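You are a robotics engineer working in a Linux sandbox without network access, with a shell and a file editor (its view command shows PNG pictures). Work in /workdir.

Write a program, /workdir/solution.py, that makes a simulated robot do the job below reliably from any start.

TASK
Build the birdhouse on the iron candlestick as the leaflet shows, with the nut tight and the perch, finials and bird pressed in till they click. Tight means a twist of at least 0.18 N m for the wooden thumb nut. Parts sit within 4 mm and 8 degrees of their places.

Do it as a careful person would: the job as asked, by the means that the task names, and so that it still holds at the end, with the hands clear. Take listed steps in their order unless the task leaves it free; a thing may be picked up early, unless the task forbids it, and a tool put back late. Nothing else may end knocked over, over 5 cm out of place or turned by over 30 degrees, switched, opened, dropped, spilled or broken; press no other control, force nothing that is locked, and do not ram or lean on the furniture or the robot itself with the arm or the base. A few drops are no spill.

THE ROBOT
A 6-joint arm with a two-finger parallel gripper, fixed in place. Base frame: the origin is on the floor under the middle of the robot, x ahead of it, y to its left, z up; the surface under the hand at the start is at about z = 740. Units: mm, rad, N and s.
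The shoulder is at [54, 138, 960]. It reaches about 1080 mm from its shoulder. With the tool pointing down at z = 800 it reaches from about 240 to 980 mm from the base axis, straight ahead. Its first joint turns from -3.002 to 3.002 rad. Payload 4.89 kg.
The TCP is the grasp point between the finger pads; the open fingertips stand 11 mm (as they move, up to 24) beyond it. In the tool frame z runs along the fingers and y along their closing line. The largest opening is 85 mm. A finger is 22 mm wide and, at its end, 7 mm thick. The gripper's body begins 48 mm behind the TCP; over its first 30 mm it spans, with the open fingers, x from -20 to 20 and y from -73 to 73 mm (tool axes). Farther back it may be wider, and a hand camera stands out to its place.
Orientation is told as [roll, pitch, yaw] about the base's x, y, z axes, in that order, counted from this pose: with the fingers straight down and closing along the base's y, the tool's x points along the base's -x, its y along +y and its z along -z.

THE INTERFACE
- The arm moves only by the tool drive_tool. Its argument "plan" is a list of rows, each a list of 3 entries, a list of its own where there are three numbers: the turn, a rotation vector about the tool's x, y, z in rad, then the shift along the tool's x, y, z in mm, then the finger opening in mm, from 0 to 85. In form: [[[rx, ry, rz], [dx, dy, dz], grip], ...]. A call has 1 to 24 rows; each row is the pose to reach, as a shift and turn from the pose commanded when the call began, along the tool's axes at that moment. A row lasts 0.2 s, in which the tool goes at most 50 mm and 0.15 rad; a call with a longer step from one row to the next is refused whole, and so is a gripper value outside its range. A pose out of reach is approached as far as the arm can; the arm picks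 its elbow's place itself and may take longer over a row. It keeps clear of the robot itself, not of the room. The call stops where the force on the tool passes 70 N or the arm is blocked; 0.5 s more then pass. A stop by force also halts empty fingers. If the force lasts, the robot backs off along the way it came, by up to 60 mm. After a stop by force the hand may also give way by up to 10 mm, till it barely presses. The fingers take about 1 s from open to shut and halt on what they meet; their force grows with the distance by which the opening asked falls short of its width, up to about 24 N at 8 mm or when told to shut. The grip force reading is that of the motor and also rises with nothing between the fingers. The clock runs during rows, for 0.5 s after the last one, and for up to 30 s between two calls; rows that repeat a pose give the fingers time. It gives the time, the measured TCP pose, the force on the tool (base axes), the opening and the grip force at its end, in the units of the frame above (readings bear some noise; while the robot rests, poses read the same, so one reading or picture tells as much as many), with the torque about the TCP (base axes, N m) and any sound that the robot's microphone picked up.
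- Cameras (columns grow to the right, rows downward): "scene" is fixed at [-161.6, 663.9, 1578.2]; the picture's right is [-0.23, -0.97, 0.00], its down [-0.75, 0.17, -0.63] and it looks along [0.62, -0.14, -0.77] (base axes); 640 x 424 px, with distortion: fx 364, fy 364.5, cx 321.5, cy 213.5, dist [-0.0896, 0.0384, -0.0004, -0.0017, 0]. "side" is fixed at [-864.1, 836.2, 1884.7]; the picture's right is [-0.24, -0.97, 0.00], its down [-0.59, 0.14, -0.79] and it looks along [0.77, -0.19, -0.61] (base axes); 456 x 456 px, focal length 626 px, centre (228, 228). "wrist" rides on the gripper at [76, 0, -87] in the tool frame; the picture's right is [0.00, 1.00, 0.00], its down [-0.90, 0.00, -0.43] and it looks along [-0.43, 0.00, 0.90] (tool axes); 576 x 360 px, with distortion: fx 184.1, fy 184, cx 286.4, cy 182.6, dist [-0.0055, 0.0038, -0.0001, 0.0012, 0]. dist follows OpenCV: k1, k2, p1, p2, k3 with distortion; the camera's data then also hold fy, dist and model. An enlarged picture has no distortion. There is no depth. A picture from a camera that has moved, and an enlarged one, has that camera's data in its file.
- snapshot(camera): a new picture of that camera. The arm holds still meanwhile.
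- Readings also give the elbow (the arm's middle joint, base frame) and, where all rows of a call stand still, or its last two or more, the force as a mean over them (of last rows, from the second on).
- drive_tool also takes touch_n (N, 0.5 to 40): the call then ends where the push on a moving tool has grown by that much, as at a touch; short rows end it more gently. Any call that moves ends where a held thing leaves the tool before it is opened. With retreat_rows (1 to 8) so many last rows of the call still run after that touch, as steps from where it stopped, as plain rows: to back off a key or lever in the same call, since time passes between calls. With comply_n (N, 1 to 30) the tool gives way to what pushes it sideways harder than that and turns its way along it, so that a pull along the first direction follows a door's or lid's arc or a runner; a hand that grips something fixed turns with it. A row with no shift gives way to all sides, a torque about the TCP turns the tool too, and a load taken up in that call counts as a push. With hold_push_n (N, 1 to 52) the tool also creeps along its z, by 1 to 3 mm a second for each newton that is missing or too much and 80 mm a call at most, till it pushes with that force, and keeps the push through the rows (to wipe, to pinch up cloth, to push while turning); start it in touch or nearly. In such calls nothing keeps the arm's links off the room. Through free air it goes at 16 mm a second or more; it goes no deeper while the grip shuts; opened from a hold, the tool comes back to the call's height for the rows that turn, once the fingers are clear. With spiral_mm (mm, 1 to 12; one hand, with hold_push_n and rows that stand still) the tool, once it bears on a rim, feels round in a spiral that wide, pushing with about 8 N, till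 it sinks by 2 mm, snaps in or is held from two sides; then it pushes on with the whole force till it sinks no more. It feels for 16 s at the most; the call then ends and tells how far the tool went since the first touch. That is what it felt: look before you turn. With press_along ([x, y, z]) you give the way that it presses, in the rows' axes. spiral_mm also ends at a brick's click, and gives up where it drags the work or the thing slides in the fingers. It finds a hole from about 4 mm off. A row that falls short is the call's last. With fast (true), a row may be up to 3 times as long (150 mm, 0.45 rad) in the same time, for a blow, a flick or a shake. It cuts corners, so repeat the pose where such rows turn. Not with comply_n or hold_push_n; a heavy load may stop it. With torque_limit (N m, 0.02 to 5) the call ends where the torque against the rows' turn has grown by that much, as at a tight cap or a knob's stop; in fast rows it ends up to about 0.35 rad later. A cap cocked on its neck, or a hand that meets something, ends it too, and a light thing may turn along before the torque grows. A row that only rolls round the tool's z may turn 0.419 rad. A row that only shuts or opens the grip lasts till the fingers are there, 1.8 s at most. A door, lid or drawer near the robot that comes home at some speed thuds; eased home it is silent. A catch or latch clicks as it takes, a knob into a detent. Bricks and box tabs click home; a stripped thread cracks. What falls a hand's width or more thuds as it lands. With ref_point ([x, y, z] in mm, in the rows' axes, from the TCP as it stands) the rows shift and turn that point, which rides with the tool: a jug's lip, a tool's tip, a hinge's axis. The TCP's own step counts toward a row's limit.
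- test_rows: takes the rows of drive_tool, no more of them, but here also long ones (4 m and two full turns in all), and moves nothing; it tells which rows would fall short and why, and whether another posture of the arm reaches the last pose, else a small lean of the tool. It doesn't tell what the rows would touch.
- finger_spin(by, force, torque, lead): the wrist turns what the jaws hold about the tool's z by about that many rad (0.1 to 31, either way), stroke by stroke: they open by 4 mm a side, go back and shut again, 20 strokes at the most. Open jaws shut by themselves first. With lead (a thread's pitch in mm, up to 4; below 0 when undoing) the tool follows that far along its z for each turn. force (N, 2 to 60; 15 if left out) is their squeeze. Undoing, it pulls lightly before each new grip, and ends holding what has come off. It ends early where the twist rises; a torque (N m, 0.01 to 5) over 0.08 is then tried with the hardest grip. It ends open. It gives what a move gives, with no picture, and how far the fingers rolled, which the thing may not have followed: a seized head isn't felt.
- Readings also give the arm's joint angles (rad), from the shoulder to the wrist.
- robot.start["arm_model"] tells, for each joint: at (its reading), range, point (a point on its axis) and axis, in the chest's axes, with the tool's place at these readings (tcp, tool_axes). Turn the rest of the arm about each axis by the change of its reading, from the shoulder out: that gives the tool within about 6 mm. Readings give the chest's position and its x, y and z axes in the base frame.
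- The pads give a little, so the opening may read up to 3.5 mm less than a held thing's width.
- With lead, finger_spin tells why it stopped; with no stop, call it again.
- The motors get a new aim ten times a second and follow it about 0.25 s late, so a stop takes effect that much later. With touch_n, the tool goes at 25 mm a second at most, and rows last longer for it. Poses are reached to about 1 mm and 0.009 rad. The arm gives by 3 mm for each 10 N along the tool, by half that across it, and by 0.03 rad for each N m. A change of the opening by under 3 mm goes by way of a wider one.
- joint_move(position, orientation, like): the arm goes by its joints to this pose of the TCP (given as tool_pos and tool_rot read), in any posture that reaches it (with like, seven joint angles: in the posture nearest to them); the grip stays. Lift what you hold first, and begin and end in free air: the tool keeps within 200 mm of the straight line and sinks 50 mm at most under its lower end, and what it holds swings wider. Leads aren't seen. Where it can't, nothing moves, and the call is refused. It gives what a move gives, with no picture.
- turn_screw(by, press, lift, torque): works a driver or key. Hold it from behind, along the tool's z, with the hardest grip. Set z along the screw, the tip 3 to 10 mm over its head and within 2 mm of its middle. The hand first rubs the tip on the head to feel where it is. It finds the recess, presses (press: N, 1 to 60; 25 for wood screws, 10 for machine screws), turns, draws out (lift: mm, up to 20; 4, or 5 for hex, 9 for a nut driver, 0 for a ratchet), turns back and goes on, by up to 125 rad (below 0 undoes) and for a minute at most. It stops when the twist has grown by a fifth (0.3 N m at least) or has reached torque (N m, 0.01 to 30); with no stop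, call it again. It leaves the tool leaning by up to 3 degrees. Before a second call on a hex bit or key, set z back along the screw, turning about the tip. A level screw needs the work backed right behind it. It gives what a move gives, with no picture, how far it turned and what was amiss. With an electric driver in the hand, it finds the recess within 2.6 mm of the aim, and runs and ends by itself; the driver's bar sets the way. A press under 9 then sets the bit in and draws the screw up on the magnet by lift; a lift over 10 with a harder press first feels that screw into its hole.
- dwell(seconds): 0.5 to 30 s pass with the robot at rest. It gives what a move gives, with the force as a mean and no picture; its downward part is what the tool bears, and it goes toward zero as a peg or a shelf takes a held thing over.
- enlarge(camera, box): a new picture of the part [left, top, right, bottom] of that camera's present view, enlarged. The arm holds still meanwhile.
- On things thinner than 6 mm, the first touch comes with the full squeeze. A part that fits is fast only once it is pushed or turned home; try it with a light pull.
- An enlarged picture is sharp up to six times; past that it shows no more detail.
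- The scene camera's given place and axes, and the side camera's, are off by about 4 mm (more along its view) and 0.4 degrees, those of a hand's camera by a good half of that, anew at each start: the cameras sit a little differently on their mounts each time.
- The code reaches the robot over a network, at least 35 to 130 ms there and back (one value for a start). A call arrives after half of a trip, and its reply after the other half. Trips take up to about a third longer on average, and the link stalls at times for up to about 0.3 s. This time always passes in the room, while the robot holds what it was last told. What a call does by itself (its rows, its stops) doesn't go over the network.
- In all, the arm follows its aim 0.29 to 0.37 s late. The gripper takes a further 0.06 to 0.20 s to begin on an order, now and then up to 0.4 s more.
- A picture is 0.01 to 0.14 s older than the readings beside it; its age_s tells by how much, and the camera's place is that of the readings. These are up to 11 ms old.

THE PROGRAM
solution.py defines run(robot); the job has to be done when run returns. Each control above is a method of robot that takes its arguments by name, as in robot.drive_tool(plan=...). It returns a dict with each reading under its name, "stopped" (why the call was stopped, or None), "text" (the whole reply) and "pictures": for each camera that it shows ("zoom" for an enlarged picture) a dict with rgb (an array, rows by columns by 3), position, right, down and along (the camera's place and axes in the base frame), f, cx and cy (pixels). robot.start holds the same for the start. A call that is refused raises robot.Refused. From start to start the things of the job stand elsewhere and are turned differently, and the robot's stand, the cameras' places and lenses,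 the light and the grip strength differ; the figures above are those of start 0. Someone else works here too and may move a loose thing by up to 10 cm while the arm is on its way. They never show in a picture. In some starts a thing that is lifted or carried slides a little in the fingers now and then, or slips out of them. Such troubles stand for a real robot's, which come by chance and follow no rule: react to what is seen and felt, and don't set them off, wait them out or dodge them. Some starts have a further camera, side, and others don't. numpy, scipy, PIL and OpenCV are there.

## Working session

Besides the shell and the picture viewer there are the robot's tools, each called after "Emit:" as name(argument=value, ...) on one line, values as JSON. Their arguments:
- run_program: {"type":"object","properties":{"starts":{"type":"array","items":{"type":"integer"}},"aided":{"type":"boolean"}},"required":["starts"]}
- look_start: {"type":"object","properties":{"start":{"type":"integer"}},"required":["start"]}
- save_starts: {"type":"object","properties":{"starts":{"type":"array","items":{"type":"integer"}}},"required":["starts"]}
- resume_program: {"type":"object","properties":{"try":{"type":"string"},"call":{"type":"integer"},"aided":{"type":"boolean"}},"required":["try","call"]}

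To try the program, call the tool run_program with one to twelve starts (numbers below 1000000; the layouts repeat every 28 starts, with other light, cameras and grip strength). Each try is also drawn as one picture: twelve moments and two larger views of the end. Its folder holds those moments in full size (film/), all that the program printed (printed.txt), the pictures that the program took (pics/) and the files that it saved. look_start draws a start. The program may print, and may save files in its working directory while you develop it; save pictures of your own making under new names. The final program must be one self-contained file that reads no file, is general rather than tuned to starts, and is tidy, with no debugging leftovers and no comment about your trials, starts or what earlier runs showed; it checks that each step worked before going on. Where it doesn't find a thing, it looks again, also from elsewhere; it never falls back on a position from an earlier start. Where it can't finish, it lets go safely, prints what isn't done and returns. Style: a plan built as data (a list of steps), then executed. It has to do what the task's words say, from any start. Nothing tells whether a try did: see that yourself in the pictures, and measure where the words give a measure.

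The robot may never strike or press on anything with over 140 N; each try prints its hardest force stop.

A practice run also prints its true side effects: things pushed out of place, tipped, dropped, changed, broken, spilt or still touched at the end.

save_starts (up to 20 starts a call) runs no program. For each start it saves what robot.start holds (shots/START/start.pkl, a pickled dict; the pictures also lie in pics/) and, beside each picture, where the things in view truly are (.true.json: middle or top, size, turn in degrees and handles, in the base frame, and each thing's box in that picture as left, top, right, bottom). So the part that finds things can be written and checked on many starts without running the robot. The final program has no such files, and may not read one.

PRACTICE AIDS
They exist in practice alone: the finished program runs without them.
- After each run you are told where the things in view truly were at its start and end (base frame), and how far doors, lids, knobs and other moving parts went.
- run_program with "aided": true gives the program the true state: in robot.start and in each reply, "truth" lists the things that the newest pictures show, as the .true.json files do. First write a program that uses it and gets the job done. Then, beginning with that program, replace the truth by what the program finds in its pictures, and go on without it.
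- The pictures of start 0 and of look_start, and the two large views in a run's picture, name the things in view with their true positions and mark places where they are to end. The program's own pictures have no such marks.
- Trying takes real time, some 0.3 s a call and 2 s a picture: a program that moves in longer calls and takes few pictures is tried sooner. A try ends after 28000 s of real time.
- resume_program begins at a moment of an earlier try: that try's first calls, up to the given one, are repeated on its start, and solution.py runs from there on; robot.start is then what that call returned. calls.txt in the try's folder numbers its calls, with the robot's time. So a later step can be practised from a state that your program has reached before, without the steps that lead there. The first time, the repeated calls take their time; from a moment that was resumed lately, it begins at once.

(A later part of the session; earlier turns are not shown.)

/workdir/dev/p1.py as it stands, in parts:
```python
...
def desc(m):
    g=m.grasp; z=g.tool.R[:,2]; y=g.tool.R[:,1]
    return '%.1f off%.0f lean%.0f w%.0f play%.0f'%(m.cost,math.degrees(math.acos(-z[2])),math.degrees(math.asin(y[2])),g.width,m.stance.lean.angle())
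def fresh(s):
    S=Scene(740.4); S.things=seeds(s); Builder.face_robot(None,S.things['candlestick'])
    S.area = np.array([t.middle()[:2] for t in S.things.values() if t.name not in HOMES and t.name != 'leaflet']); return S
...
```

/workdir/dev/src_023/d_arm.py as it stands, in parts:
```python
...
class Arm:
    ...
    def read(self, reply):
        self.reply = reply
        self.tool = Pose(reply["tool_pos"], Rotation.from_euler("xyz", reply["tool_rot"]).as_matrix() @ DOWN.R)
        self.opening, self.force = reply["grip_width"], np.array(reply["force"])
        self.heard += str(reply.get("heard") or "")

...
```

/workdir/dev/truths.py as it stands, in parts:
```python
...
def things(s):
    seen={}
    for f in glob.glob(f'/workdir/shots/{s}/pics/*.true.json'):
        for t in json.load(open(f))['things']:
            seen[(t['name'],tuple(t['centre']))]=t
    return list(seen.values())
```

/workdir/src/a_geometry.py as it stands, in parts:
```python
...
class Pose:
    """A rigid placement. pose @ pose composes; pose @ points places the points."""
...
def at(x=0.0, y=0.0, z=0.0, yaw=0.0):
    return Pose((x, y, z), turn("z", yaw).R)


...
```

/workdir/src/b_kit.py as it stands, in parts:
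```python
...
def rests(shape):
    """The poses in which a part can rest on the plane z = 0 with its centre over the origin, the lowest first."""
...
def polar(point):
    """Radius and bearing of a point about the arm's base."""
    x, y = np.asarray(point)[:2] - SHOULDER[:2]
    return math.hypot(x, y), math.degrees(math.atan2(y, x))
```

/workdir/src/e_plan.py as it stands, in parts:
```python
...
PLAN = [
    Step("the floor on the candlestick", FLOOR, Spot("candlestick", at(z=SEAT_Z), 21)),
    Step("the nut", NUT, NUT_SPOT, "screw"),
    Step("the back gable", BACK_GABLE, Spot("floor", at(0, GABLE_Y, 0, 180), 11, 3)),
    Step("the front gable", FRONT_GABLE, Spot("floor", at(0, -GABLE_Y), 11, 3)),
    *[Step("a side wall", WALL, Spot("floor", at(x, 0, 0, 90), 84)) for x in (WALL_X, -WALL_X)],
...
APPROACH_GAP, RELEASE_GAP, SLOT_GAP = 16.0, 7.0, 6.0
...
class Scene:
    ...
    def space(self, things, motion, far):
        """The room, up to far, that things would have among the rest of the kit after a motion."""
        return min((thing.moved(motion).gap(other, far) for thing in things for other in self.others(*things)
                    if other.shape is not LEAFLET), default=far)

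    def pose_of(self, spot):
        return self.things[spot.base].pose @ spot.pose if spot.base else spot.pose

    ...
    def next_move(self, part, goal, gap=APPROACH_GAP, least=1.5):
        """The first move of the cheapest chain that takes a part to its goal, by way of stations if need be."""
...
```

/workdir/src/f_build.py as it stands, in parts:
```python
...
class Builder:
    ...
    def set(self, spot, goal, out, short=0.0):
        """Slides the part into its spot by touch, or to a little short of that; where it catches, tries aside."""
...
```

```bash
cd /workdir && sed -n 300,600p src/f_build.py; cat dev/harness.py dev/log.py dev/off.py dev/p1.py dev/res.py mk.sh
```

```text
            raise Trouble(f"the {rack.name} has been moved")
        tool = rack.pose @ touch.tool
        self.go([back_off(tool.moved(Z * 6), 40), tool.moved(Z * 6)], 12)
        self.go([tool.moved(-Z * 4)], 2, touch_n=4)
        self.go([arm.aim.moved(way)], 4, hold_push_n=10, press_along=(-tool.R[2]).tolist())
        for thing in group:
            thing.pose = thing.pose.moved(way)
        self.drawn.add(rack.name)
        self.go([arm.aim.moved(Z * 8), back_off(arm.aim.moved(Z * 8), 65)], 12)
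        self.locate(rack)

    def pick(self, part, move):
        """Grasps a part and draws it out of its spot."""
        arm, grasp, stance = self.arm, move.grasp, move.stance
        arm.grip = move.opening

        def tool():
            return part.pose @ stance.lean @ stance.same @ grasp.tool

        self.travel(back_off(tool(), 65))
        planned = tool()
        if not self.locate(part) or (planned.inverse() @ tool()).angle() > 8:
            raise Trouble(f"the {part.name} has been moved")
        self.go([back_off(tool(), 40), back_off(tool(), 18)], 20)
        planned = tool()
        blocked = self.go([planned], 5, touch_n=6) and math.dist(arm.tool.p, planned.p) > 2.5
        if not blocked:
            level = at(*part.pose.p, part.pose.yaw())
            self.adopt([part], [self.match([part], [self.look([part])], (1.5, 1.5, 0.3, 2, 1, 1.5), 3, frame=level)])
            blocked = math.dist(tool().p, planned.p) > 5
        for _ in range(3):
            if not blocked and math.dist(tool().p, arm.tool.p) > 1:
                self.go([tool()], 5)
        if not blocked:
            arm.set_grip(0)
        if blocked or not -4.5 < arm.opening - grasp.width < 2.5:
            self.scene.misses[part.name, grasp] += 1
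            self.withdraw(move.opening)
            self.lost = part
            raise Trouble(f"the {part.name} could not be grasped")
        source, offset = self.scene.source(part), (tool().inverse() @ arm.tool).p * (1, 0, 1)
        self.held, self.grasp = part, replace(grasp, tool=stance.same @ grasp.tool @ Pose(offset))
        self.scene.spots.pop(part.name, None)
        out = arm.aim.moved(self.scene.way_out(source, stance.lean) * (source.depth + 4))
        self.go([out, drawn_in(out.moved(Z * 8))], 6)
        self.examine()

    def withdraw(self, opening, distance=60):
        self.held = None
        self.arm.set_grip(opening)
        self.go([back_off(self.arm.aim, d) for d in (20, distance)], 15)

    def line_up(self, spots):
        """Carries the part to just before the first of the spots that suits the grasp as it is.

        Returns that spot, the part's pose in it and the way out of it.
        """
        scene, part = self.scene, self.held

        def choose():
            for spot in itertools.chain(spots, scene.stations(part)):
                stance = scene.stance(part, spot, self.grasp, RELEASE_GAP, 0.3)
                if stance.lean:
                    goal = scene.pose_of(spot) @ stance.lean @ stance.same
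                    out = scene.way_out(spot, stance.lean)
                    return spot, goal, out, drawn_in((goal @ self.grasp.tool).moved(out * (spot.depth + 14)))
            raise Trouble(f"the {part.name} sits askew in the fingers")

        for _ in range(6):
            spot, goal, out, hover = choose()
            base = scene.things.get(spot.base)
            if base:
                self.travel(self.lookout(scene.group(base), hover))
                if not self.locate(base) or math.dist(choose()[3].p, hover.p) > 30:
                    continue
                hover = choose()[3]
            self.travel(hover)
            if self.has_slid():
                continue
            if base and self.shown_from(hover, scene.group(base)) > 100:
                self.refine(base)
            if math.dist(choose()[3].p, hover.p) < 8:
                return choose()[:3]
        raise Trouble(f"the {part.name} could not be lined up")

    def refine(self, base):
        """Corrects the pose of what a part is about to go into; a gable or the roof has some play of its own."""
        things = self.scene.group(base)
        view = self.look(things)
        self.adopt(things, [self.match(things, [view], (2, 2, 0.3, 0.1, 0.1, 1), 3)], SURE)
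        if base.shape in (FRONT_GABLE, ROOF):
            self.adopt([base], [self.match([base], [self.look([base])], (1, 1, 0.3, 1.5, 0.5, 1), 2)], SURE)

    def set(self, spot, goal, out, short=0.0):
        """Slides the part into its spot by touch, or to a little short of that; where it catches, tries aside."""
        def left():
            return (self.held.pose.p - goal.p) @ out

        for nudge in NUDGES:
            self.go([(goal @ at(*nudge) @ self.grasp.tool).moved(out * (spot.depth + 6))], 8)
            before, touched = math.inf, False
            while short + 2 < left() < before - 0.5:
                before, way = left(), left() - short if short else left() + 5
                touched = self.go([self.arm.aim.moved(-out * way)], 1.2 if way < 35 else 2, touch_n=5)
            if left() <= short + 3 and (touched or short):
                return
            self.go([self.arm.aim.moved(out * (spot.depth + 6 - left()))], 6)
            if not touched:
                break
        self.go([drawn_in(self.arm.aim.moved(out * 10))], 10)
        raise Trouble(f"the {self.held.name} does not go in")

    def screw(self, spot, goal, out):
        """Sets the nut on the stud and spins it tight."""
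        tool = (goal @ self.grasp.tool).moved(out * spot.depth)
        self.go([tool.moved(out * 4)], 8)
        self.go([tool.moved(-out * 4)], 2, touch_n=4)
        nut, self.held = self.held, None
        for _ in range(5):
            self.arm.spin(by=31, force=15, torque=0.25, lead=1.25)
            if self.arm.reply["stopped"]:
                break
        if "torque" not in (self.arm.reply["stopped"] or ""):
            self.lost = nut
            self.withdraw(self.arm.opening)
            raise Trouble("the nut does not come tight")

    def click(self, spot, goal, out):
        """Sets a peg in its hole and presses till it clicks. A gable leans back as it is pressed: the peg goes along."""
        arm, base = self.arm, self.scene.things[spot.base]
        level = base.shape is FRONT_GABLE

        def leaning(degrees):
            return about(base.pose @ at(y=6), turn("x", math.degrees(math.asin(out[2])) - degrees)) if level else Pose()

        def presses_home(lean, start):
            for depth in np.arange(0, 7.5 if level else 12, 1.2):
                self.go([leaning(lean) @ start.moved(-out * depth)], 2)
                if "snap" in arm.heard or "click" in arm.heard:
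                    return True
                if arm.force @ out > (5 if level else 20):
                    return False

        arm.heard = ""
        self.set(spot, goal, out, 2.5)
        start = arm.aim
        if any(presses_home(lean, start) for lean in GABLE_LEANS):
            if level:
                self.go([leaning(0) @ goal @ self.grasp.tool], 2)
            return
        self.go([start, start.moved(out * (spot.depth + 12))], 4)
        raise Trouble(f"the {self.held.name} does not click")

    def lay_down(self):
        """Lowers the part in the hand onto a free place of the table and lets it go."""
        arm, part = self.arm, self.held
        lowest = min(part.corners()[:, 2].min(), hand_at(arm.tool, arm.opening).corners()[:, 2].min())
        above = arm.aim.moved(self.scene.free_place(part) + 30 * Z - np.r_[part.middle()[:2], lowest])
        self.travel(above)
        self.go([above.moved(-50 * Z)], 3, touch_n=4)
        self.lost = part
        self.withdraw(self.grasp.opening(APPROACH_GAP))

    def check(self, part, spot):
        """Looks whether the part sits in its spot."""
        part.pose = self.scene.pose_of(spot)
        spread = (0.7, 0.7, 3, 0.1, 0.1, 0.1) if part.shape is NUT else (2, 2, 1, 2, 2, 2)
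        seen = self.adopt([part], [self.match([part], [self.look([part])], spread, 3)], SURE)
        return seen and self.scene.sits_in(part, spot)

    # -- following the plan

    def get_ready(self):
        for _ in range(3):
            try:
                self.calibrate(self.survey())
                return
            except Trouble as trouble:
                last = trouble
        raise last

    def choose_move(self, part, goal):
        """How to pick a part up and where to take it; a rack that stands too far off is drawn nearer first."""
        move, rack = self.scene.next_move(part, goal), self.scene.carrier(part)
        if (not move or move.grasp.shallow) and rack.shape in (GABLE_RACK, WALL_RACK) and rack.name not in self.drawn:
            self.draw_nearer(rack)
            move = self.scene.next_move(part, goal)
        move = move or self.scene.next_move(part, goal, RELEASE_GAP, 0.5)
        if not move:
            self.lost = part
            raise Trouble(f"the hand cannot get at the {part.name}")
        return move

    def do(self, step):
        """Takes a part to its spot, by as many moves as that needs, till it is seen to sit there."""
        scene = self.scene
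        if step.shape is FLOOR:
            self.face_robot(scene.things[step.spot.base])
        part = min((t for t in scene.others(*self.built.values()) if t.shape is step.shape),
                   key=lambda t: polar(t.pose.p)[0])
        choices, fastened, last = [], False, Trouble(f"the {part.name} does not stay in its place")
        for _ in range(ATTEMPTS):
            try:
                if self.held and not choices:
                    self.lay_down()
                if self.lost:
                    self.recover(step.spot)
                spot = scene.spots.get(part.name)
                if (spot is step.spot and step.finish == "set") or (fastened and spot and spot.pose is step.spot.pose):
                    self.built[step] = part
                    return
                if self.held:
                    wanted = choices.pop(0)
                    self.examine()
                else:
                    move, fastened = self.choose_move(part, step.spot), False
                    wanted = [move.spot, step.spot]
                    choices = [wanted, []]
                    self.pick(part, move)
                spot, goal, out = self.line_up(wanted)
                finish = step.finish if spot is step.spot else "set"
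                getattr(self, finish)(spot, goal, out)
                fastened = finish != "set"
                self.withdraw(max(self.arm.grip, self.grasp.opening(RELEASE_GAP)))
                if self.check(part, spot):
                    scene.spots[part.name] = spot
                else:
                    self.lost = part
            except Trouble as trouble:
                last = trouble
        raise last

    def inspect(self):
        """Looks at the finished house from several sides. Returns the steps whose parts are not seen in their places."""
        scene, house = self.scene, self.scene.group(self.built[PLAN[0]])
        views, amiss = list(itertools.islice(self.scans(house[0].pose @ (150 * Z), 110), 3)), []
        self.adopt(house, [self.match(house, views, (3, 3, 0.3, 0.1, 0.1, 2), 3)])
        for step, part in self.built.items():
            if sum(len(view.shown(part, house)) for view in views) > 0.3 * len(part.shape.points):
                seen = self.adopt([part], [self.match([part], views, (2, 2, 2, 2, 2, 2), 3)], FAINT)
                shift, angle = misplacement(part, scene.pose_of(step.spot))
                if not seen or shift > 4 or angle > 8:
                    amiss.append(step)
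        return amiss

    def stand_clear(self):
        if self.held:
            self.lay_down()
        self.go(rise(self.arm.aim, self.scene.table + 380), 30)

    def face_robot(self, candlestick):
        """Of the four ways that the house can sit on the square boss, chooses the one with its front to the robot."""
        candlestick.pose = max((candlestick.pose @ at(yaw=a) for a in (0, 90, 180, 270)),
                               key=lambda pose: pose.R[:, 1] @ outward(pose.p))


def run(robot):
    builder = Builder(robot)
    try:
        builder.get_ready()
        for step in PLAN:
            builder.do(step)
        undone = builder.inspect()
    except (Trouble, Failure, robot.Refused) as trouble:
        print(f"Stopped: {trouble}.")
        undone = [step for step in PLAN if step not in builder.built]
    try:
        builder.stand_clear()
    except (Trouble, robot.Refused) as trouble:
        print(f"The hand is not clear: {trouble}.")
    print("Not done: " + ", ".join(step.label for step in undone) + "." if undone else "The birdhouse is built.")


# ---- dev harness
import pickle as _pk, os as _os, time as _time
np.set_printoptions(precision=2, suppress=True, linewidth=170)
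Pose.__repr__ = lambda s: f"<{s.p} {Rotation.from_matrix(s.R).as_euler('xyz', degrees=True)}>"
_N = [0]
def overlay(view, things, others=(), s=1.5, colour=(0, 255, 255)):
    im = cv2.resize(view.rgb[..., ::-1], None, fx=s, fy=s, interpolation=cv2.INTER_CUBIC)
    for t in things:
        for uv in view.project(t.pose @ t.shape.points[view.shown(t, [*others, *things])]):
            cv2.circle(im, tuple(np.round(((uv + .5) * s - .5) * 16).astype(int)), 14, colour, -1, cv2.LINE_AA, 4)
    return im
def show(view, things, others=(), tag=''):
    _N[0] += 1
    cv2.imwrite(f'v{_N[0]:03d}_{tag.replace(" ", "_")}.jpg', overlay(view, things, others), [1, 88])
def say(arm, tag=''):
    r = arm.reply
    extra = {k: v for k, v in r.items() if k not in ('stopped', 'time_s', 'tool_pos', 'tool_rot', 'force', 'torque', 'grip_width', 'gripper_force', 'joint angles', 'elbow', 'chest position', 'chest axes', 'text', 'pictures', 'truth', 'arm_model') and not k.startswith(('joints allow', 'stopped in'))}
    print(tag, '| t', r['time_s'], arm.tool @ DOWN.inverse(), 'F', arm.force, 'T', r.get('torque'), 'w', arm.opening, 'gf', r.get('gripper_force'), 'stop', (r['stopped'] or '')[:75], extra or '')
def scene_view(arm, point, size=250, cam='scene'):
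    c = arm.robot.start['pictures'][cam] if cam in arm.robot.start['pictures'] else None
    U, _, V = np.linalg.svd(np.array([c['right'], c['down'], c['along']], float).T); P = Pose(c['position'], U @ V)
    l = P.inverse() @ np.asarray(point, float); uv = l[:2] / l[2]
    if 'dist' in c: r2 = uv @ uv; uv = uv * (1 + c['dist'][0] * r2 + c['dist'][1] * r2 * r2)
    uv = uv * c['f'] + [c['cx'], c['cy']]; wh = np.array(c['rgb'].shape[1::-1], float); h = wh / 2 * min(1, max(1 / 6, size * c['f'] / l[2] / wh[1]))
    uv = np.clip(uv, h, wh - h)
    p = arm.robot.enlarge(camera=cam, box=[float(v) for v in np.r_[uv - h, uv + h]])['pictures']['zoom']
    U, _, V = np.linalg.svd(np.array([p['right'], p['down'], p['along']], float).T)
    return View(p['rgb'], p['f'], (p['cx'] - .5, p['cy'] - .5), Pose(p['position'], U @ V), Thing('none', NUT, at()))
def seeds(start):
    """group poses from the saved truth of a layout"""
    import json, glob
    T = {}
    for f in glob.glob(f'/workdir/shots/{start % 28}/pics/*.true.json'):
        for t in json.load(open(f))['things']: T[(t['name'], tuple(t['centre']))] = t
    T = list(T.values()); z = 740.4
    def all_(n): return [t for t in T if n in t['name']]
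    def P(t): return at(*t['centre'][:2], z, t['yaw'])
    def mean(ts): return at(*np.mean([t['centre'][:2] for t in ts], 0), z, ts[0]['yaw'])
    G = {'floor': P(all_('floor')[0]) @ at(0, 22), 'candlestick': P(all_('candle')[0]), 'nut': P(all_('nut')[0]), 'roof': P(all_('roof')[0]),
         'gable rack': mean(all_('gable')) @ at(0, -2.5), 'wall rack': mean(all_('wall')), 'picket rack': mean(all_('picket'))}
    if all_('perch'): G['tray'] = P(all_('perch')[0]) @ at(24, 40)
    return {n: Thing(n, s, G[g[0][0]] @ p) for g in GROUPS if g[0][0] in G for n, s, p in g}
def which(robot):
    """layout number, from the truth of an aided run"""
    c = [t for t in robot.start['truth'] if 'candle' in t['name'] or 'roof' in t['name'] or 'floor' in t['name']][0]
    n = 'candlestick' if 'candle' in c['name'] else 'roof' if 'roof' in c['name'] else 'floor'
    return min(range(14), key=lambda s: np.linalg.norm(seeds(s)[n].middle()[:2] - c['centre'][:2]) + abs(seeds(s)[n].pose.yaw() - c['yaw']))
def dump(out, name='views.pkl'):
    _pk.dump({k: [(v.rgb, v.focal, v.centre, (v.camera.p, v.camera.R), (v.hand.pose.p, v.hand.pose.R)) for v in vs] for k, vs in out.items()}, open(name, 'wb'))


# ---- dev logging
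import traceback as _tb, sys as _sys
_LOG = open('log.txt', 'w'); _CALLS = [0]; _T0 = _time.time()
def log(*a): print(*a, file=_LOG, flush=True)
class Spy:
    def __init__(s, r): s.r, s.start, s.Refused = r, r.start, r.Refused
    def __getattr__(s, n):
        def call(**k):
            d = getattr(s.r, n)(**k); _CALLS[0] += 1
            if n not in ('enlarge', 'dwell') or d.get('heard'):
                o = {a: b for a, b in k.items() if a != 'plan'}
                log(f"    #{_CALLS[0]} t{d['time_s']} {n[:5]} {len(k.get('plan', []))} {o or ''} p{d['tool_pos']} F{d['force']} w{d['grip_width']}", (d['stopped'] or '')[:60], d.get('heard') or '', d['text'][-330:] if 'spiral_mm' in k else '')
            return d
        return call
def _pp(P): return ' '.join('%.1f' % v for v in P.p) + ' / ' + ' '.join('%.1f' % v for v in np.degrees(P.rotvec()))
def _wrap(cls, name, before=None, after=None):
    f = getattr(cls, name)
    def g(self, *a, **k):
        c = before(self, *a, **k) if before else None
        try: r = f(self, *a, **k)
        except Trouble as e:
            if not getattr(e, 'told', 0): e.told = 1; log('  !!', name, type(e).__name__, e); print(f'#{_CALLS[0]}', name, type(e).__name__, e)
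            raise
        if after: after(self, r, c, *a, **k)
        return r
    setattr(cls, name, g)
_LAST = {}
def _m(self, r, c, things, views, *a, **k): _LAST['views'] = views
_wrap(Builder, 'match', after=_m)
def _ab(self, things, matches, least=FAIR): return things[0].pose
def _aa(self, r, c, things, matches, least=FAIR):
    for v in _LAST.get('views', []):
        if v.rgb.shape[1] < 1000: show(v, things, self.scene.others(*things), _sys._getframe(2).f_code.co_name + '_' + things[0].name + ('' if r else '_FAIL'))
    log(f'  v{_N[0]} {_sys._getframe(2).f_code.co_name} {things[0].name}', 'ok' if r else 'FAIL', ' '.join('%.2f' % m[0] for m in matches[:1] + sorted(matches[1:], key=lambda m: -m[0])[:4]), '|', _pp(c.inverse() @ things[0].pose))
_wrap(Builder, 'adopt', _ab, _aa)
_VIEWS = []
def _la(self, r, c, *a, **k):
    _pk.dump((r.rgb, r.focal, r.centre, (r.camera.p, r.camera.R), (r.hand.pose.p, r.hand.pose.R), self.arm.opening, _state(self)), open(f'w{_CALLS[0]:04d}.pkl', 'wb'))
def _state(b):
    t = lambda P: (P.p, P.R)
    return dict(W={n: t(x.pose) for n, x in b.scene.things.items()}, spots={n: s and (s.base, t(s.pose), s.depth, s.play) for n, s in b.scene.spots.items()}, table=b.scene.table, mount=t(b.arm.mount), aim=t(b.arm.aim), grip=b.arm.grip,
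                held=b.held and b.held.name, lost=b.lost and b.lost.name, grasp=b.grasp and (t(b.grasp.tool), b.grasp.width, b.grasp.cost, b.grasp.shallow), snug=b.snug, drawn=b.drawn, fixed=t(b.arm.fixed), built={PLAN.index(s): x.name for s, x in b.built.items()}, bearing=b.bearing, area=b.scene.area)
def restore(b, st):
    shapes = {n: s for g in GROUPS for n, s, p in g}
    b.scene.things = {n: Thing(n, shapes[n], Pose(*p)) for n, p in st['W'].items()}
    b.scene.spots = {n: Spot(s[0], Pose(*s[1]), *s[2:]) for n, s in st['spots'].items() if s}
    b.scene.table, b.arm.mount, b.arm.aim, b.arm.grip, b.bearing, b.scene.area = st['table'], Pose(*st['mount']), Pose(*st['aim']), st['grip'], st['bearing'], st['area']
    T = b.scene.things
    b.snug, b.drawn = st.get('snug', 0.5), st.get('drawn', set())
    if 'fixed' in st: b.arm.fixed = Pose(*st['fixed'])
    b.held, b.lost, b.grasp, b.built = T.get(st['held']), T.get(st['lost']), st['grasp'] and Grasp(Pose(*st['grasp'][0]), *st['grasp'][1:]), {PLAN[i]: T[n] for i, n in st['built'].items()}
_wrap(Builder, 'look', after=_la); _wrap(Builder, 'overview', after=_la)
def _sv(self, r, c): cv2.imwrite('survey.jpg', overlay(r, self.scene.others(), s=1)[::-1, ::-1])
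_wrap(Builder, 'survey', after=_sv)
_wrap(Builder, 'calibrate', after=lambda self, r, c, *a: log('  mount', _pp(CAMERA_MOUNT.inverse() @ self.arm.mount), 'table %.1f' % self.scene.table, 'fixed', _pp(_LAST['fixed'].inverse() @ self.arm.fixed)))
def _pb(self, part, move):
    z, y = (part.pose @ move.stance.same @ move.grasp.tool).R[:, 2], (part.pose @ move.stance.same @ move.grasp.tool).R[:, 1]
    log(f'PICK {part.name} -> {move.spot.base} cost {move.cost:.1f} off {math.degrees(math.acos(-z[2])):.0f} lean {math.degrees(math.asin(y[2])):.0f} w{move.grasp.width:.0f} play {move.stance.lean.angle():.0f} real {_time.time() - _T0:.0f}')
_wrap(Builder, 'pick', _pb)
for _n in ('screw', 'travel', 'examine', 'locate', 'choose_move', 'lay_down'): _wrap(Builder, _n)
def _ra(self, r, c, goal):
    sp = self.scene.spots.get(c.name); t = f"found {c.name} at {c.middle().round()} up {c.pose.R[2].round(2)} in {sp and sp.base}"; log('RECOVERED', t); print(f'#{_CALLS[0]}', t)
_wrap(Builder, 'recover', before=lambda self, goal: (log('RECOVER', self.lost.name, _pp(self.lost.pose)), self.lost)[1], after=_ra)
_wrap(Builder, 'draw_nearer', before=lambda self, rack: (log('DRAW', rack.name), rack.pose)[1], after=lambda self, r, c, rack: log('  drawn', _pp(c.inverse() @ rack.pose)))
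_wrap(Builder, 'snugness', after=lambda self, r, c, view: log('  snug %.2f of %.2f' % (r, self.snug)))
def _sl(self, r, c, points, margin=12.0, camera='wrist'):
    if camera == 'scene': _pk.dump((r.rgb, r.focal, r.centre, (r.camera.p, r.camera.R), (r.hand.pose.p, r.hand.pose.R), self.opening, _state(_B[0])), open(f's{_CALLS[0]:04d}.pkl', 'wb'))
_B = []
_wrap(Builder, '__init__', after=lambda self, *a: (_B.clear(), _B.append(self), _LAST.update(fixed=self.arm.fixed)))
_wrap(Arm, 'look', after=_sl)
_wrap(Builder, 'line_up', after=lambda self, r, c, *a: log('  lined up for', r[0].base))
_wrap(Builder, 'check', after=lambda self, r, c, part, spot: log('  check', r, '%.1f %.1f' % misplacement(part, self.scene.pose_of(spot))))
for _n in ('set', 'click'): _wrap(Builder, _n, after=lambda self, r, c, spot, goal, *a: log('  left', _pp(goal.inverse() @ self.held.pose)))
_go = Builder.go
def _g(self, *a, **k):
    try: return _go(self, *a, **k)
    except Trouble as e:
        _pk.dump(_state(self), open(f'drop_{_CALLS[0]}.pkl', 'wb')); raise
Builder.go = _g
def _db(self, step): _pk.dump(_state(self), open(f'step{PLAN.index(step):02d}_{_CALLS[0]}.pkl', 'wb')); log('STEP', PLAN.index(step), 'call', _CALLS[0])
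_wrap(Builder, 'do', _db)
_run = run
def run(robot):
    try: _run(Spy(robot))
    except Exception: print(_tb.format_exc()[-700:])
    print('calls', _CALLS[0], 'real %.0f' % (_time.time() - _T0))
import glob,sys,pickle
sys.path.insert(0,'/workdir')
for f in sorted(glob.glob('/workdir/src/*.py'))+['/workdir/dev/harness.py']: exec(compile(open(f).read(),f,'exec'))
from mont import mont
def load(path):
    D=pickle.load(open(path,'rb'))
    return {k:[View(r,f,c,Pose(*cam),hand_at(Pose(*h),85)) for r,f,c,cam,h in vs] for k,vs in D.items()}
def old(p):
    T=Pose(*p['tool']); return View(p['rgb'],p['f'],(p['cx']-.5,p['cy']-.5),T@CAMERA_MOUNT,hand_at(T,p['w']))

class _B: pass
SHAPES = {n: s for g in GROUPS for n, s, p in g}
def load_w(path):
    rgb, f, c, cam, h, opening, st = pickle.load(open(path, 'rb'))
    view = View(rgb, f, c, Pose(*cam), hand_at(Pose(*h), opening))
    things = {n: Thing(n, SHAPES[n], Pose(*p)) for n, p in st['W'].items()}
    return view, things, st
def scene_of(st):
    sc = Scene(st['table']); sc.things = {n: Thing(n, SHAPES[n], Pose(*p)) for n, p in st['W'].items()}
    sc.spots = {n: s and Spot(s[0], Pose(*s[1]), *s[2:]) for n, s in st['spots'].items()}
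    return sc
exec(open('/workdir/dev/off.py').read())
def desc(m):
    g=m.grasp; z=g.tool.R[:,2]; y=g.tool.R[:,1]
    return '%.1f off%.0f lean%.0f w%.0f play%.0f'%(m.cost,math.degrees(math.acos(-z[2])),math.degrees(math.asin(y[2])),g.width,m.stance.lean.angle())
def fresh(s):
    S=Scene(740.4); S.things=seeds(s); Builder.face_robot(None,S.things['candlestick'])
    S.area = np.array([t.middle()[:2] for t in S.things.values() if t.name not in HOMES and t.name != 'leaflet']); return S
def chain(S, t, st, out, always=False):
    for k in range(6):
        try: m=S.next_move(t,st.spot)
        except Trouble: out.append(t.name+' NONE'); break
        if always or m.cost>3 or m.spot is not st.spot: out.append(f'{t.name}{"" if m.spot is st.spot else " via "+(m.spot.base or str(m.spot.pose.R[2].round(1)))}: '+desc(m))
        t.pose=S.pose_of(m.spot); S.spots[t.name]=m.spot
        if m.spot is st.spot: break
    t.pose=S.pose_of(st.spot); S.spots[t.name]=st.spot
if __name__ == '__main__':
  for name, sh in SHAPES.items():
    if sh in GRASPS and name[-1] not in '23456': print(name, len(GRASPS[sh]), len(grasps_of(sh)), [tuple(r.R[2].round(1).tolist()) for r in rests(sh)])
  for s in map(int,sys.argv[1:]):
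    S=fresh(s); done=set(); out=[]; t0=_time.time()
    for st in PLAN:
        t=min([t for t in S.things.values() if t.shape is st.shape and t.name not in done],key=lambda t:polar(t.pose.p)[0])
        chain(S, t, st, out); done.add(t.name)
    print(s,'t%.0f'%(_time.time()-t0),' | '.join(out),flush=True)


# ---- resume helper
def resumed(robot, trial, state):
    start = int(trial.split('start')[1])
    st = _pk.load(open(f'/workdir/runs/{trial}/{state}', 'rb'))
    st = st[-1] if isinstance(st, tuple) else st
    pics = _pk.load(open(f'/workdir/shots/{start}/start.pkl', 'rb'))['pictures'] if _os.path.exists(f'/workdir/shots/{start}') else _pk.load(open(f'/workdir/runs/{trial}/pics.pkl', 'rb'))
    spy = Spy(robot); spy.start = dict(robot.start, pictures=pics)
    b = Builder(spy); restore(b, st)
    b.arm.aim = b.arm.tool
    if b.held: b.held.pose = b.arm.tool @ b.grasp.tool.inverse()
    return b
def run(robot):
    try: experiment(robot)
    except (Trouble, Failure) as e: print('GAVE UP', e)
    except Exception: print(_tb.format_exc()[-900:])
    print('calls', _CALLS[0], 'real %.0f' % (_time.time() - _T0))
#!/bin/sh
cd /workdir; cat src/*.py dev/harness.py dev/log.py "$@" > solution.py && python3 -m py_compile solution.py
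```

```bash
cd /workdir && sed -i 's/        try: m=S.next_move(t,st.spot)/        m=S.next_move(t,st.spot)/; s/        except Trouble: out.append(t.name+.\ NONE.); break/        if not m: out.append(t.name+" NONE"); break/' dev/p1.py && cat dev/p1.py | sed -n 8,14p && (timeout 500 python3 -u dev/p1.py 0 1 2 3 4 5 6 > /tmp/a.txt 2>&1 & timeout 500 python3 -u dev/p1.py 7 8 9 10 11 12 13 > /tmp/b.txt 2>&1; wait); cat /tmp/a.txt; tail -7 /tmp/b.txt; ls runs | tail -30
```

```text
def chain(S, t, st, out, always=False):
    for k in range(6):
        m=S.next_move(t,st.spot)
        if not m: out.append(t.name+" NONE"); break
        if always or m.cost>3 or m.spot is not st.spot: out.append(f'{t.name}{"" if m.spot is st.spot else " via "+(m.spot.base or str(m.spot.pose.R[2].round(1)))}: '+desc(m))
        t.pose=S.pose_of(m.spot); S.spots[t.name]=m.spot
        if m.spot is st.spot: break
front gable 356 302 [(0.0, 1.0, 0.0), (-0.0, -1.0, 0.0), (-1.0, 0.0, 0.0), (1.0, 0.0, 0.0), (-0.7, 0.0, -0.7), (0.7, 0.0, -0.7), (0.0, 0.0, 1.0)]
back gable 356 302 [(0.0, 1.0, 0.0), (-0.0, -1.0, 0.0), (-1.0, 0.0, 0.0), (1.0, 0.0, 0.0), (-0.7, 0.0, -0.7), (0.7, 0.0, -0.7), (0.0, 0.0, 1.0)]
wall 1 210 210 [(-0.0, -1.0, 0.0), (-1.0, 0.0, 0.0), (0.0, 0.0, 1.0)]
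floor 32 32 [(0.0, 0.0, 1.0), (-0.0, -0.1, -1.0), (-1.0, 0.0, 0.0), (1.0, 0.0, 0.0), (0.0, 1.0, 0.0), (-0.0, -1.0, 0.0)]
roof 44 44 [(0.8, 0.0, -0.6), (-0.0, 0.0, -1.0), (0.0, 0.0, 1.0), (-0.0, -1.0, 0.0)]
picket 1 170 170 [(-0.0, -1.0, 0.0), (-1.0, 0.0, 0.0), (0.0, 0.0, 1.0)]
perch 40 38 [(1.0, -0.0, 0.0), (0.1, -0.0, -1.0), (0.0, 0.0, 1.0)]
finial 1 42 42 [(1.0, -0.0, 0.0), (-0.0, 0.0, -1.0), (0.0, 0.0, 1.0)]
bird 110 110 [(0.0, -1.0, -0.2), (0.0, 1.0, -0.2), (0.0, 0.0, 1.0)]
nut 30 30 [(0.0, 0.0, 1.0), (-0.0, 0.0, -1.0), (1.0, -0.0, -0.0)]
0 t6 picket 1: 3.1 off25 lean-0 w6 play0 | picket 4: 3.1 off25 lean-0 w6 play0
1 t6 back gable via floor: 7.0 off20 lean-20 w14 play0 | front gable: 6.7 off20 lean-20 w14 play0 | picket 1: 3.0 off25 lean0 w6 play0 | picket 4: 3.1 off25 lean-0 w6 play0
2 t6 picket 1: 3.1 off25 lean-0 w6 play0 | picket 2: 3.2 off25 lean-0 w6 play0
3 t6 back gable: 6.1 off15 lean15 w13 play0 | front gable: 6.3 off25 lean-14 w13 play0 | picket 1: 3.0 off25 lean0 w6 play0 | picket 4: 3.1 off25 lean-0 w6 play0
4 t5 picket 4: 3.1 off25 lean-0 w6 play0
5 t6 back gable: 3.8 off45 lean0 w12 play0 | picket 4: 3.0 off25 lean0 w6 play0
6 t6 back gable: 6.7 off25 lean-14 w13 play0 | front gable: 8.5 off32 lean-23 w14 play0 | picket 1: 3.0 off25 lean-0 w6 play0 | picket 4: 3.2 off25 lean-0 w6 play0
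7 t6 back gable: 8.7 off32 lean23 w14 play0 | front gable: 6.9 off20 lean-20 w14 play0 | picket 1: 3.0 off25 lean-0 w6 play0 | picket 4: 3.2 off25 lean-0 w6 play0
8 t7 back gable via floor: 3.6 off45 lean0 w12 play0 | picket 1: 3.0 off25 lean0 w6 play0 | picket 4: 3.1 off25 lean-0 w6 play0
9 t6 back gable: 7.1 off41 lean8 w13 play0 | front gable: 3.9 off30 lean0 w12 play3 | picket 1: 3.1 off25 lean0 w6 play0 | picket 4: 3.2 off25 lean-0 w6 play0
10 t6 back gable: 6.3 off25 lean-14 w13 play0 | front gable: 4.9 off10 lean-10 w13 play0 | picket 1: 3.1 off25 lean0 w6 play0 | picket 4: 3.2 off25 lean-0 w6 play0
11 t6 picket 1: 3.1 off25 lean0 w6 play0 | picket 2: 3.2 off25 lean0 w6 play0
12 t5 picket 1: 3.1 off25 lean-0 w6 play0 | picket 2: 3.2 off25 lean-0 w6 play0
13 t6 back gable via floor: 2.8 off30 lean0 w12 play3 | picket 1: 3.1 off25 lean-0 w6 play0 | picket 4: 3.2 off25 lean-0 w6 play0
016_start4
016_start5
017_start1
017_start10
017_start7
018_start1
018_start2
018_start3
019_start1
019_start2
019_start3
019_start5
019_start6
019_start7
019_start8
019_start9
020_start2
021_start2
022_start3
022_start5
022_start6
022_start7
023_start0
023_start2
023_start3
023_start4
023_start5
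023_start6
023_start7
023_start8
```

```bash
cd /workdir && cat > dev/p3.py <<'EOF'
__name__='x'
exec(open('/workdir/dev/p1.py').read())
rng=np.random.default_rng(int(sys.argv[1]))
stats=collections.defaultdict(list)
for s in map(int,sys.argv[2:]):
    S=fresh(s); done=set()
    for k,st in enumerate(PLAN):
        t=min([t for t in S.things.values() if t.shape is st.shape and t.name not in done],key=lambda t:polar(t.pose.p)[0])
        home=t.pose
        if k in (0,1,2,4,6,7,13,14,16):
          for ri,r in enumerate(rests(t.shape)[:2] if k!=13 else rests(t.shape)[:3]):
            for _ in range(200):
                p=home.p[:2]+rng.normal(0,45,2)
                t.pose=at(*p,S.table,rng.uniform(0,360))@r
                if S.space([t],Pose(),1)>=0.9: break
            else: continue
            S.spots[t.name]=None; t0=_time.time(); out=[]; gap=S.space([t],Pose(),30); rad=polar(t.pose.p)[0]
            for n in range(6):
                m=S.next_move(t,st.spot) or S.next_move(t,st.spot,RELEASE_GAP,0.5)
                if not m: out.append('NONE'); break
                out.append(desc(m)+('' if m.spot is st.spot else '>'+(m.spot.base or 'T')))
                t.pose=S.pose_of(m.spot); S.spots[t.name]=m.spot
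                if m.spot is st.spot: break
            stats[t.name.rstrip(' 123456'),tuple(r.R[2].round(1).tolist())].append(len(out) if out[-1]!='NONE' else 0)
            if out[-1]=='NONE' or _time.time()-t0>25: print(s,t.name,r.R[2].round(1),'gap %.0f rad %.0f t%.0f'%(gap,rad,_time.time()-t0),out,flush=True)
        t.pose=S.pose_of(st.spot); S.spots[t.name]=st.spot; done.add(t.name)
for k,v in stats.items(): print(k,v)
EOF
(timeout 560 python3 -u dev/p3.py 0 0 1 2 3 > /tmp/a.txt 2>&1 & timeout 560 python3 -u dev/p3.py 1 4 5 6 7 > /tmp/b.txt 2>&1; wait); cat /tmp/a.txt /tmp/b.txt
```

```text
0 nut [-0.  0. -1.] gap 14 rad 714 t38 ['8.4 off122 lean0 w34 play0>T', '8.4 off45 lean0 w34 play0>T', '2.2 off0 lean0 w34 play0']
0 back gable [-0. -1.  0.] gap 17 rad 933 t1 ['NONE']
0 wall 1 [-0. -1.  0.] gap 17 rad 796 t4 ['NONE']
0 perch [ 0.1 -0.  -1. ] gap 25 rad 667 t1 ['NONE']
0 picket 1 [-1.  0.  0.] gap 15 rad 699 t1 ['NONE']
0 finial 1 [-0.  0. -1.] gap 7 rad 632 t1 ['NONE']
0 bird [ 0.   1.  -0.2] gap 7 rad 735 t0 ['NONE']
1 nut [-0.  0. -1.] gap 30 rad 646 t33 ['7.9 off135 lean0 w34 play0>T', '8.0 off45 lean0 w34 play0>T', '2.2 off0 lean0 w34 play0']
1 back gable [-0. -1.  0.] gap 16 rad 1062 t0 ['NONE']
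1 wall 1 [-1.  0.  0.] gap 9 rad 886 t2 ['NONE']
1 perch [ 0.1 -0.  -1. ] gap 8 rad 901 t1 ['NONE']
1 picket 1 [-1.  0.  0.] gap 7 rad 658 t2 ['NONE']
1 finial 1 [-0.  0. -1.] gap 30 rad 733 t1 ['NONE']
1 bird [ 0.  -1.  -0.2] gap 4 rad 834 t0 ['NONE']
1 bird [ 0.   1.  -0.2] gap 6 rad 847 t0 ['NONE']
2 nut [-0.  0. -1.] gap 30 rad 655 t40 ['7.9 off135 lean0 w34 play0>T', '8.0 off45 lean0 w34 play0>T', '2.2 off0 lean0 w34 play0']
2 wall 1 [-0. -1.  0.] gap 17 rad 901 t3 ['NONE']
2 wall 1 [-1.  0.  0.] gap 4 rad 745 t3 ['NONE']
2 perch [ 0.1 -0.  -1. ] gap 6 rad 755 t1 ['NONE']
2 picket 1 [-0. -1.  0.] gap 6 rad 572 t2 ['NONE']
2 finial 1 [-0.  0. -1.] gap 4 rad 753 t1 ['NONE']
2 bird [ 0.   1.  -0.2] gap 30 rad 774 t0 ['NONE']
3 nut [-0.  0. -1.] gap 3 rad 538 t29 ['8.1 off135 lean0 w34 play0>T', '8.0 off55 lean-0 w34 play0>T', '2.2 off0 lean0 w34 play0']
3 back gable [-0. -1.  0.] gap 8 rad 1027 t0 ['NONE']
3 wall 2 [-0. -1.  0.] gap 11 rad 864 t5 ['NONE']
3 perch [ 0.1 -0.  -1. ] gap 30 rad 938 t0 ['NONE']
3 picket 1 [-0. -1.  0.] gap 17 rad 518 t2 ['NONE']
3 finial 1 [ 1. -0.  0.] gap 4 rad 831 t1 ['NONE']
3 finial 1 [-0.  0. -1.] gap 30 rad 806 t1 ['NONE']
3 bird [ 0.   1.  -0.2] gap 1 rad 831 t0 ['NONE']
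('floor', (0.0, 0.0, 1.0)) [1, 1, 1, 1]
('floor', (-0.0, -0.1, -1.0)) [2, 2, 2, 2]
('nut', (0.0, 0.0, 1.0)) [1, 1, 1, 1]
('nut', (-0.0, 0.0, -1.0)) [3, 3, 3, 3]
('back gable', (0.0, 1.0, 0.0)) [1, 1, 1, 1]
('back gable', (-0.0, -1.0, 0.0)) [0, 0, 2, 0]
('wall', (-0.0, -1.0, 0.0)) [0, 2, 0, 0]
('wall', (-1.0, 0.0, 0.0)) [2, 0, 0, 1]
('perch', (1.0, -0.0, 0.0)) [1, 1, 1, 1]
('perch', (0.1, -0.0, -1.0)) [0, 0, 0, 0]
('picket', (-0.0, -1.0, 0.0)) [1, 1, 0, 0]
('picket', (-1.0, 0.0, 0.0)) [0, 0, 1, 1]
('roof', (0.8, 0.0, -0.6)) [2, 2, 2, 2]
('roof', (-0.0, 0.0, -1.0)) [2, 2, 2, 2]
('roof', (0.0, 0.0, 1.0)) [1, 1, 1, 1]
('finial', (1.0, -0.0, 0.0)) [1, 1, 1, 0]
('finial', (-0.0, 0.0, -1.0)) [0, 0, 0, 0]
('bird', (0.0, -1.0, -0.2)) [1, 0, 1, 1]
('bird', (0.0, 1.0, -0.2)) [0, 0, 0, 0]
4 back gable [-0. -1.  0.] gap 30 rad 1047 t0 ['NONE']
4 wall 1 [-0. -1.  0.] gap 12 rad 904 t3 ['NONE']
4 wall 1 [-1.  0.  0.] gap 30 rad 942 t2 ['NONE']
4 perch [ 0.1 -0.  -1. ] gap 20 rad 677 t1 ['NONE']
4 finial 1 [-0.  0. -1.] gap 5 rad 695 t1 ['NONE']
4 bird [ 0.   1.  -0.2] gap 9 rad 734 t0 ['NONE']
5 nut [-0.  0. -1.] gap 30 rad 746 t34 ['8.0 off135 lean0 w34 play0>T', '8.0 off45 lean0 w34 play0>T', '2.2 off0 lean0 w34 play0']
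5 back gable [0. 1. 0.] gap 30 rad 1062 t0 ['NONE']
5 back gable [-0. -1.  0.] gap 16 rad 1088 t1 ['NONE']
5 wall 1 [-0. -1.  0.] gap 30 rad 1046 t2 ['NONE']
5 wall 1 [-1.  0.  0.] gap 27 rad 1013 t1 ['NONE']
5 perch [ 0.1 -0.  -1. ] gap 21 rad 796 t0 ['NONE']
5 finial 1 [-0.  0. -1.] gap 30 rad 757 t1 ['NONE']
5 bird [ 0.   1.  -0.2] gap 5 rad 876 t0 ['NONE']
6 nut [-0.  0. -1.] gap 30 rad 632 t44 ['7.6 off122 lean0 w34 play0>T', '3.1 off90 lean0 w34 play0>T', '8.2 off45 lean0 w34 play0>T', '2.2 off0 lean0 w34 play0']
6 back gable [-0. -1.  0.] gap 7 rad 1106 t1 ['NONE']
6 wall 1 [-0. -1.  0.] gap 17 rad 971 t2 ['NONE']
6 wall 1 [-1.  0.  0.] gap 5 rad 943 t2 ['NONE']
6 perch [ 0.1 -0.  -1. ] gap 30 rad 741 t1 ['NONE']
6 finial 1 [-0.  0. -1.] gap 4 rad 804 t1 ['NONE']
6 bird [ 0.   1.  -0.2] gap 17 rad 993 t0 ['NONE']
7 nut [-0.  0. -1.] gap 30 rad 747 t49 ['7.9 off135 lean0 w34 play0>T', '3.1 off90 lean0 w34 play0>T', '8.2 off55 lean-0 w34 play0>T', '2.2 off0 lean0 w34 play0']
7 back gable [0. 1. 0.] gap 7 rad 1179 t0 ['NONE']
7 back gable [-0. -1.  0.] gap 17 rad 1139 t0 ['NONE']
7 wall 1 [-0. -1.  0.] gap 11 rad 962 t1 ['NONE']
7 wall 1 [-1.  0.  0.] gap 13 rad 833 t2 ['NONE']
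7 perch [ 1. -0.  0.] gap 2 rad 906 t1 ['NONE']
7 perch [ 0.1 -0.  -1. ] gap 20 rad 797 t0 ['NONE']
7 finial 1 [-0.  0. -1.] gap 4 rad 800 t1 ['NONE']
7 bird [ 0.  -1.  -0.2] gap 28 rad 886 t0 ['NONE']
7 bird [ 0.   1.  -0.2] gap 9 rad 907 t0 ['NONE']
('floor', (0.0, 0.0, 1.0)) [1, 1, 1, 1]
('floor', (-0.0, -0.1, -1.0)) [2, 2, 2, 2]
('nut', (0.0, 0.0, 1.0)) [1, 1, 1, 1]
('nut', (-0.0, 0.0, -1.0)) [3, 3, 4, 4]
('back gable', (0.0, 1.0, 0.0)) [1, 0, 1, 0]
('back gable', (-0.0, -1.0, 0.0)) [0, 0, 0, 0]
('wall', (-0.0, -1.0, 0.0)) [0, 0, 0, 0]
('wall', (-1.0, 0.0, 0.0)) [0, 0, 0, 0]
('perch', (1.0, -0.0, 0.0)) [1, 1, 1, 0]
('perch', (0.1, -0.0, -1.0)) [0, 0, 0, 0]
('picket', (-0.0, -1.0, 0.0)) [1, 1, 1, 1]
('picket', (-1.0, 0.0, 0.0)) [1, 1, 1, 1]
('roof', (0.8, 0.0, -0.6)) [2, 2, 2, 2]
('roof', (-0.0, 0.0, -1.0)) [2, 2, 2, 2]
('roof', (0.0, 0.0, 1.0)) [1, 1, 1, 1]
('finial', (1.0, -0.0, 0.0)) [1, 1, 1, 1]
('finial', (-0.0, 0.0, -1.0)) [0, 0, 0, 0]
('bird', (0.0, -1.0, -0.2)) [1, 1, 1, 0]
('bird', (0.0, 1.0, -0.2)) [0, 0, 0, 0]
```

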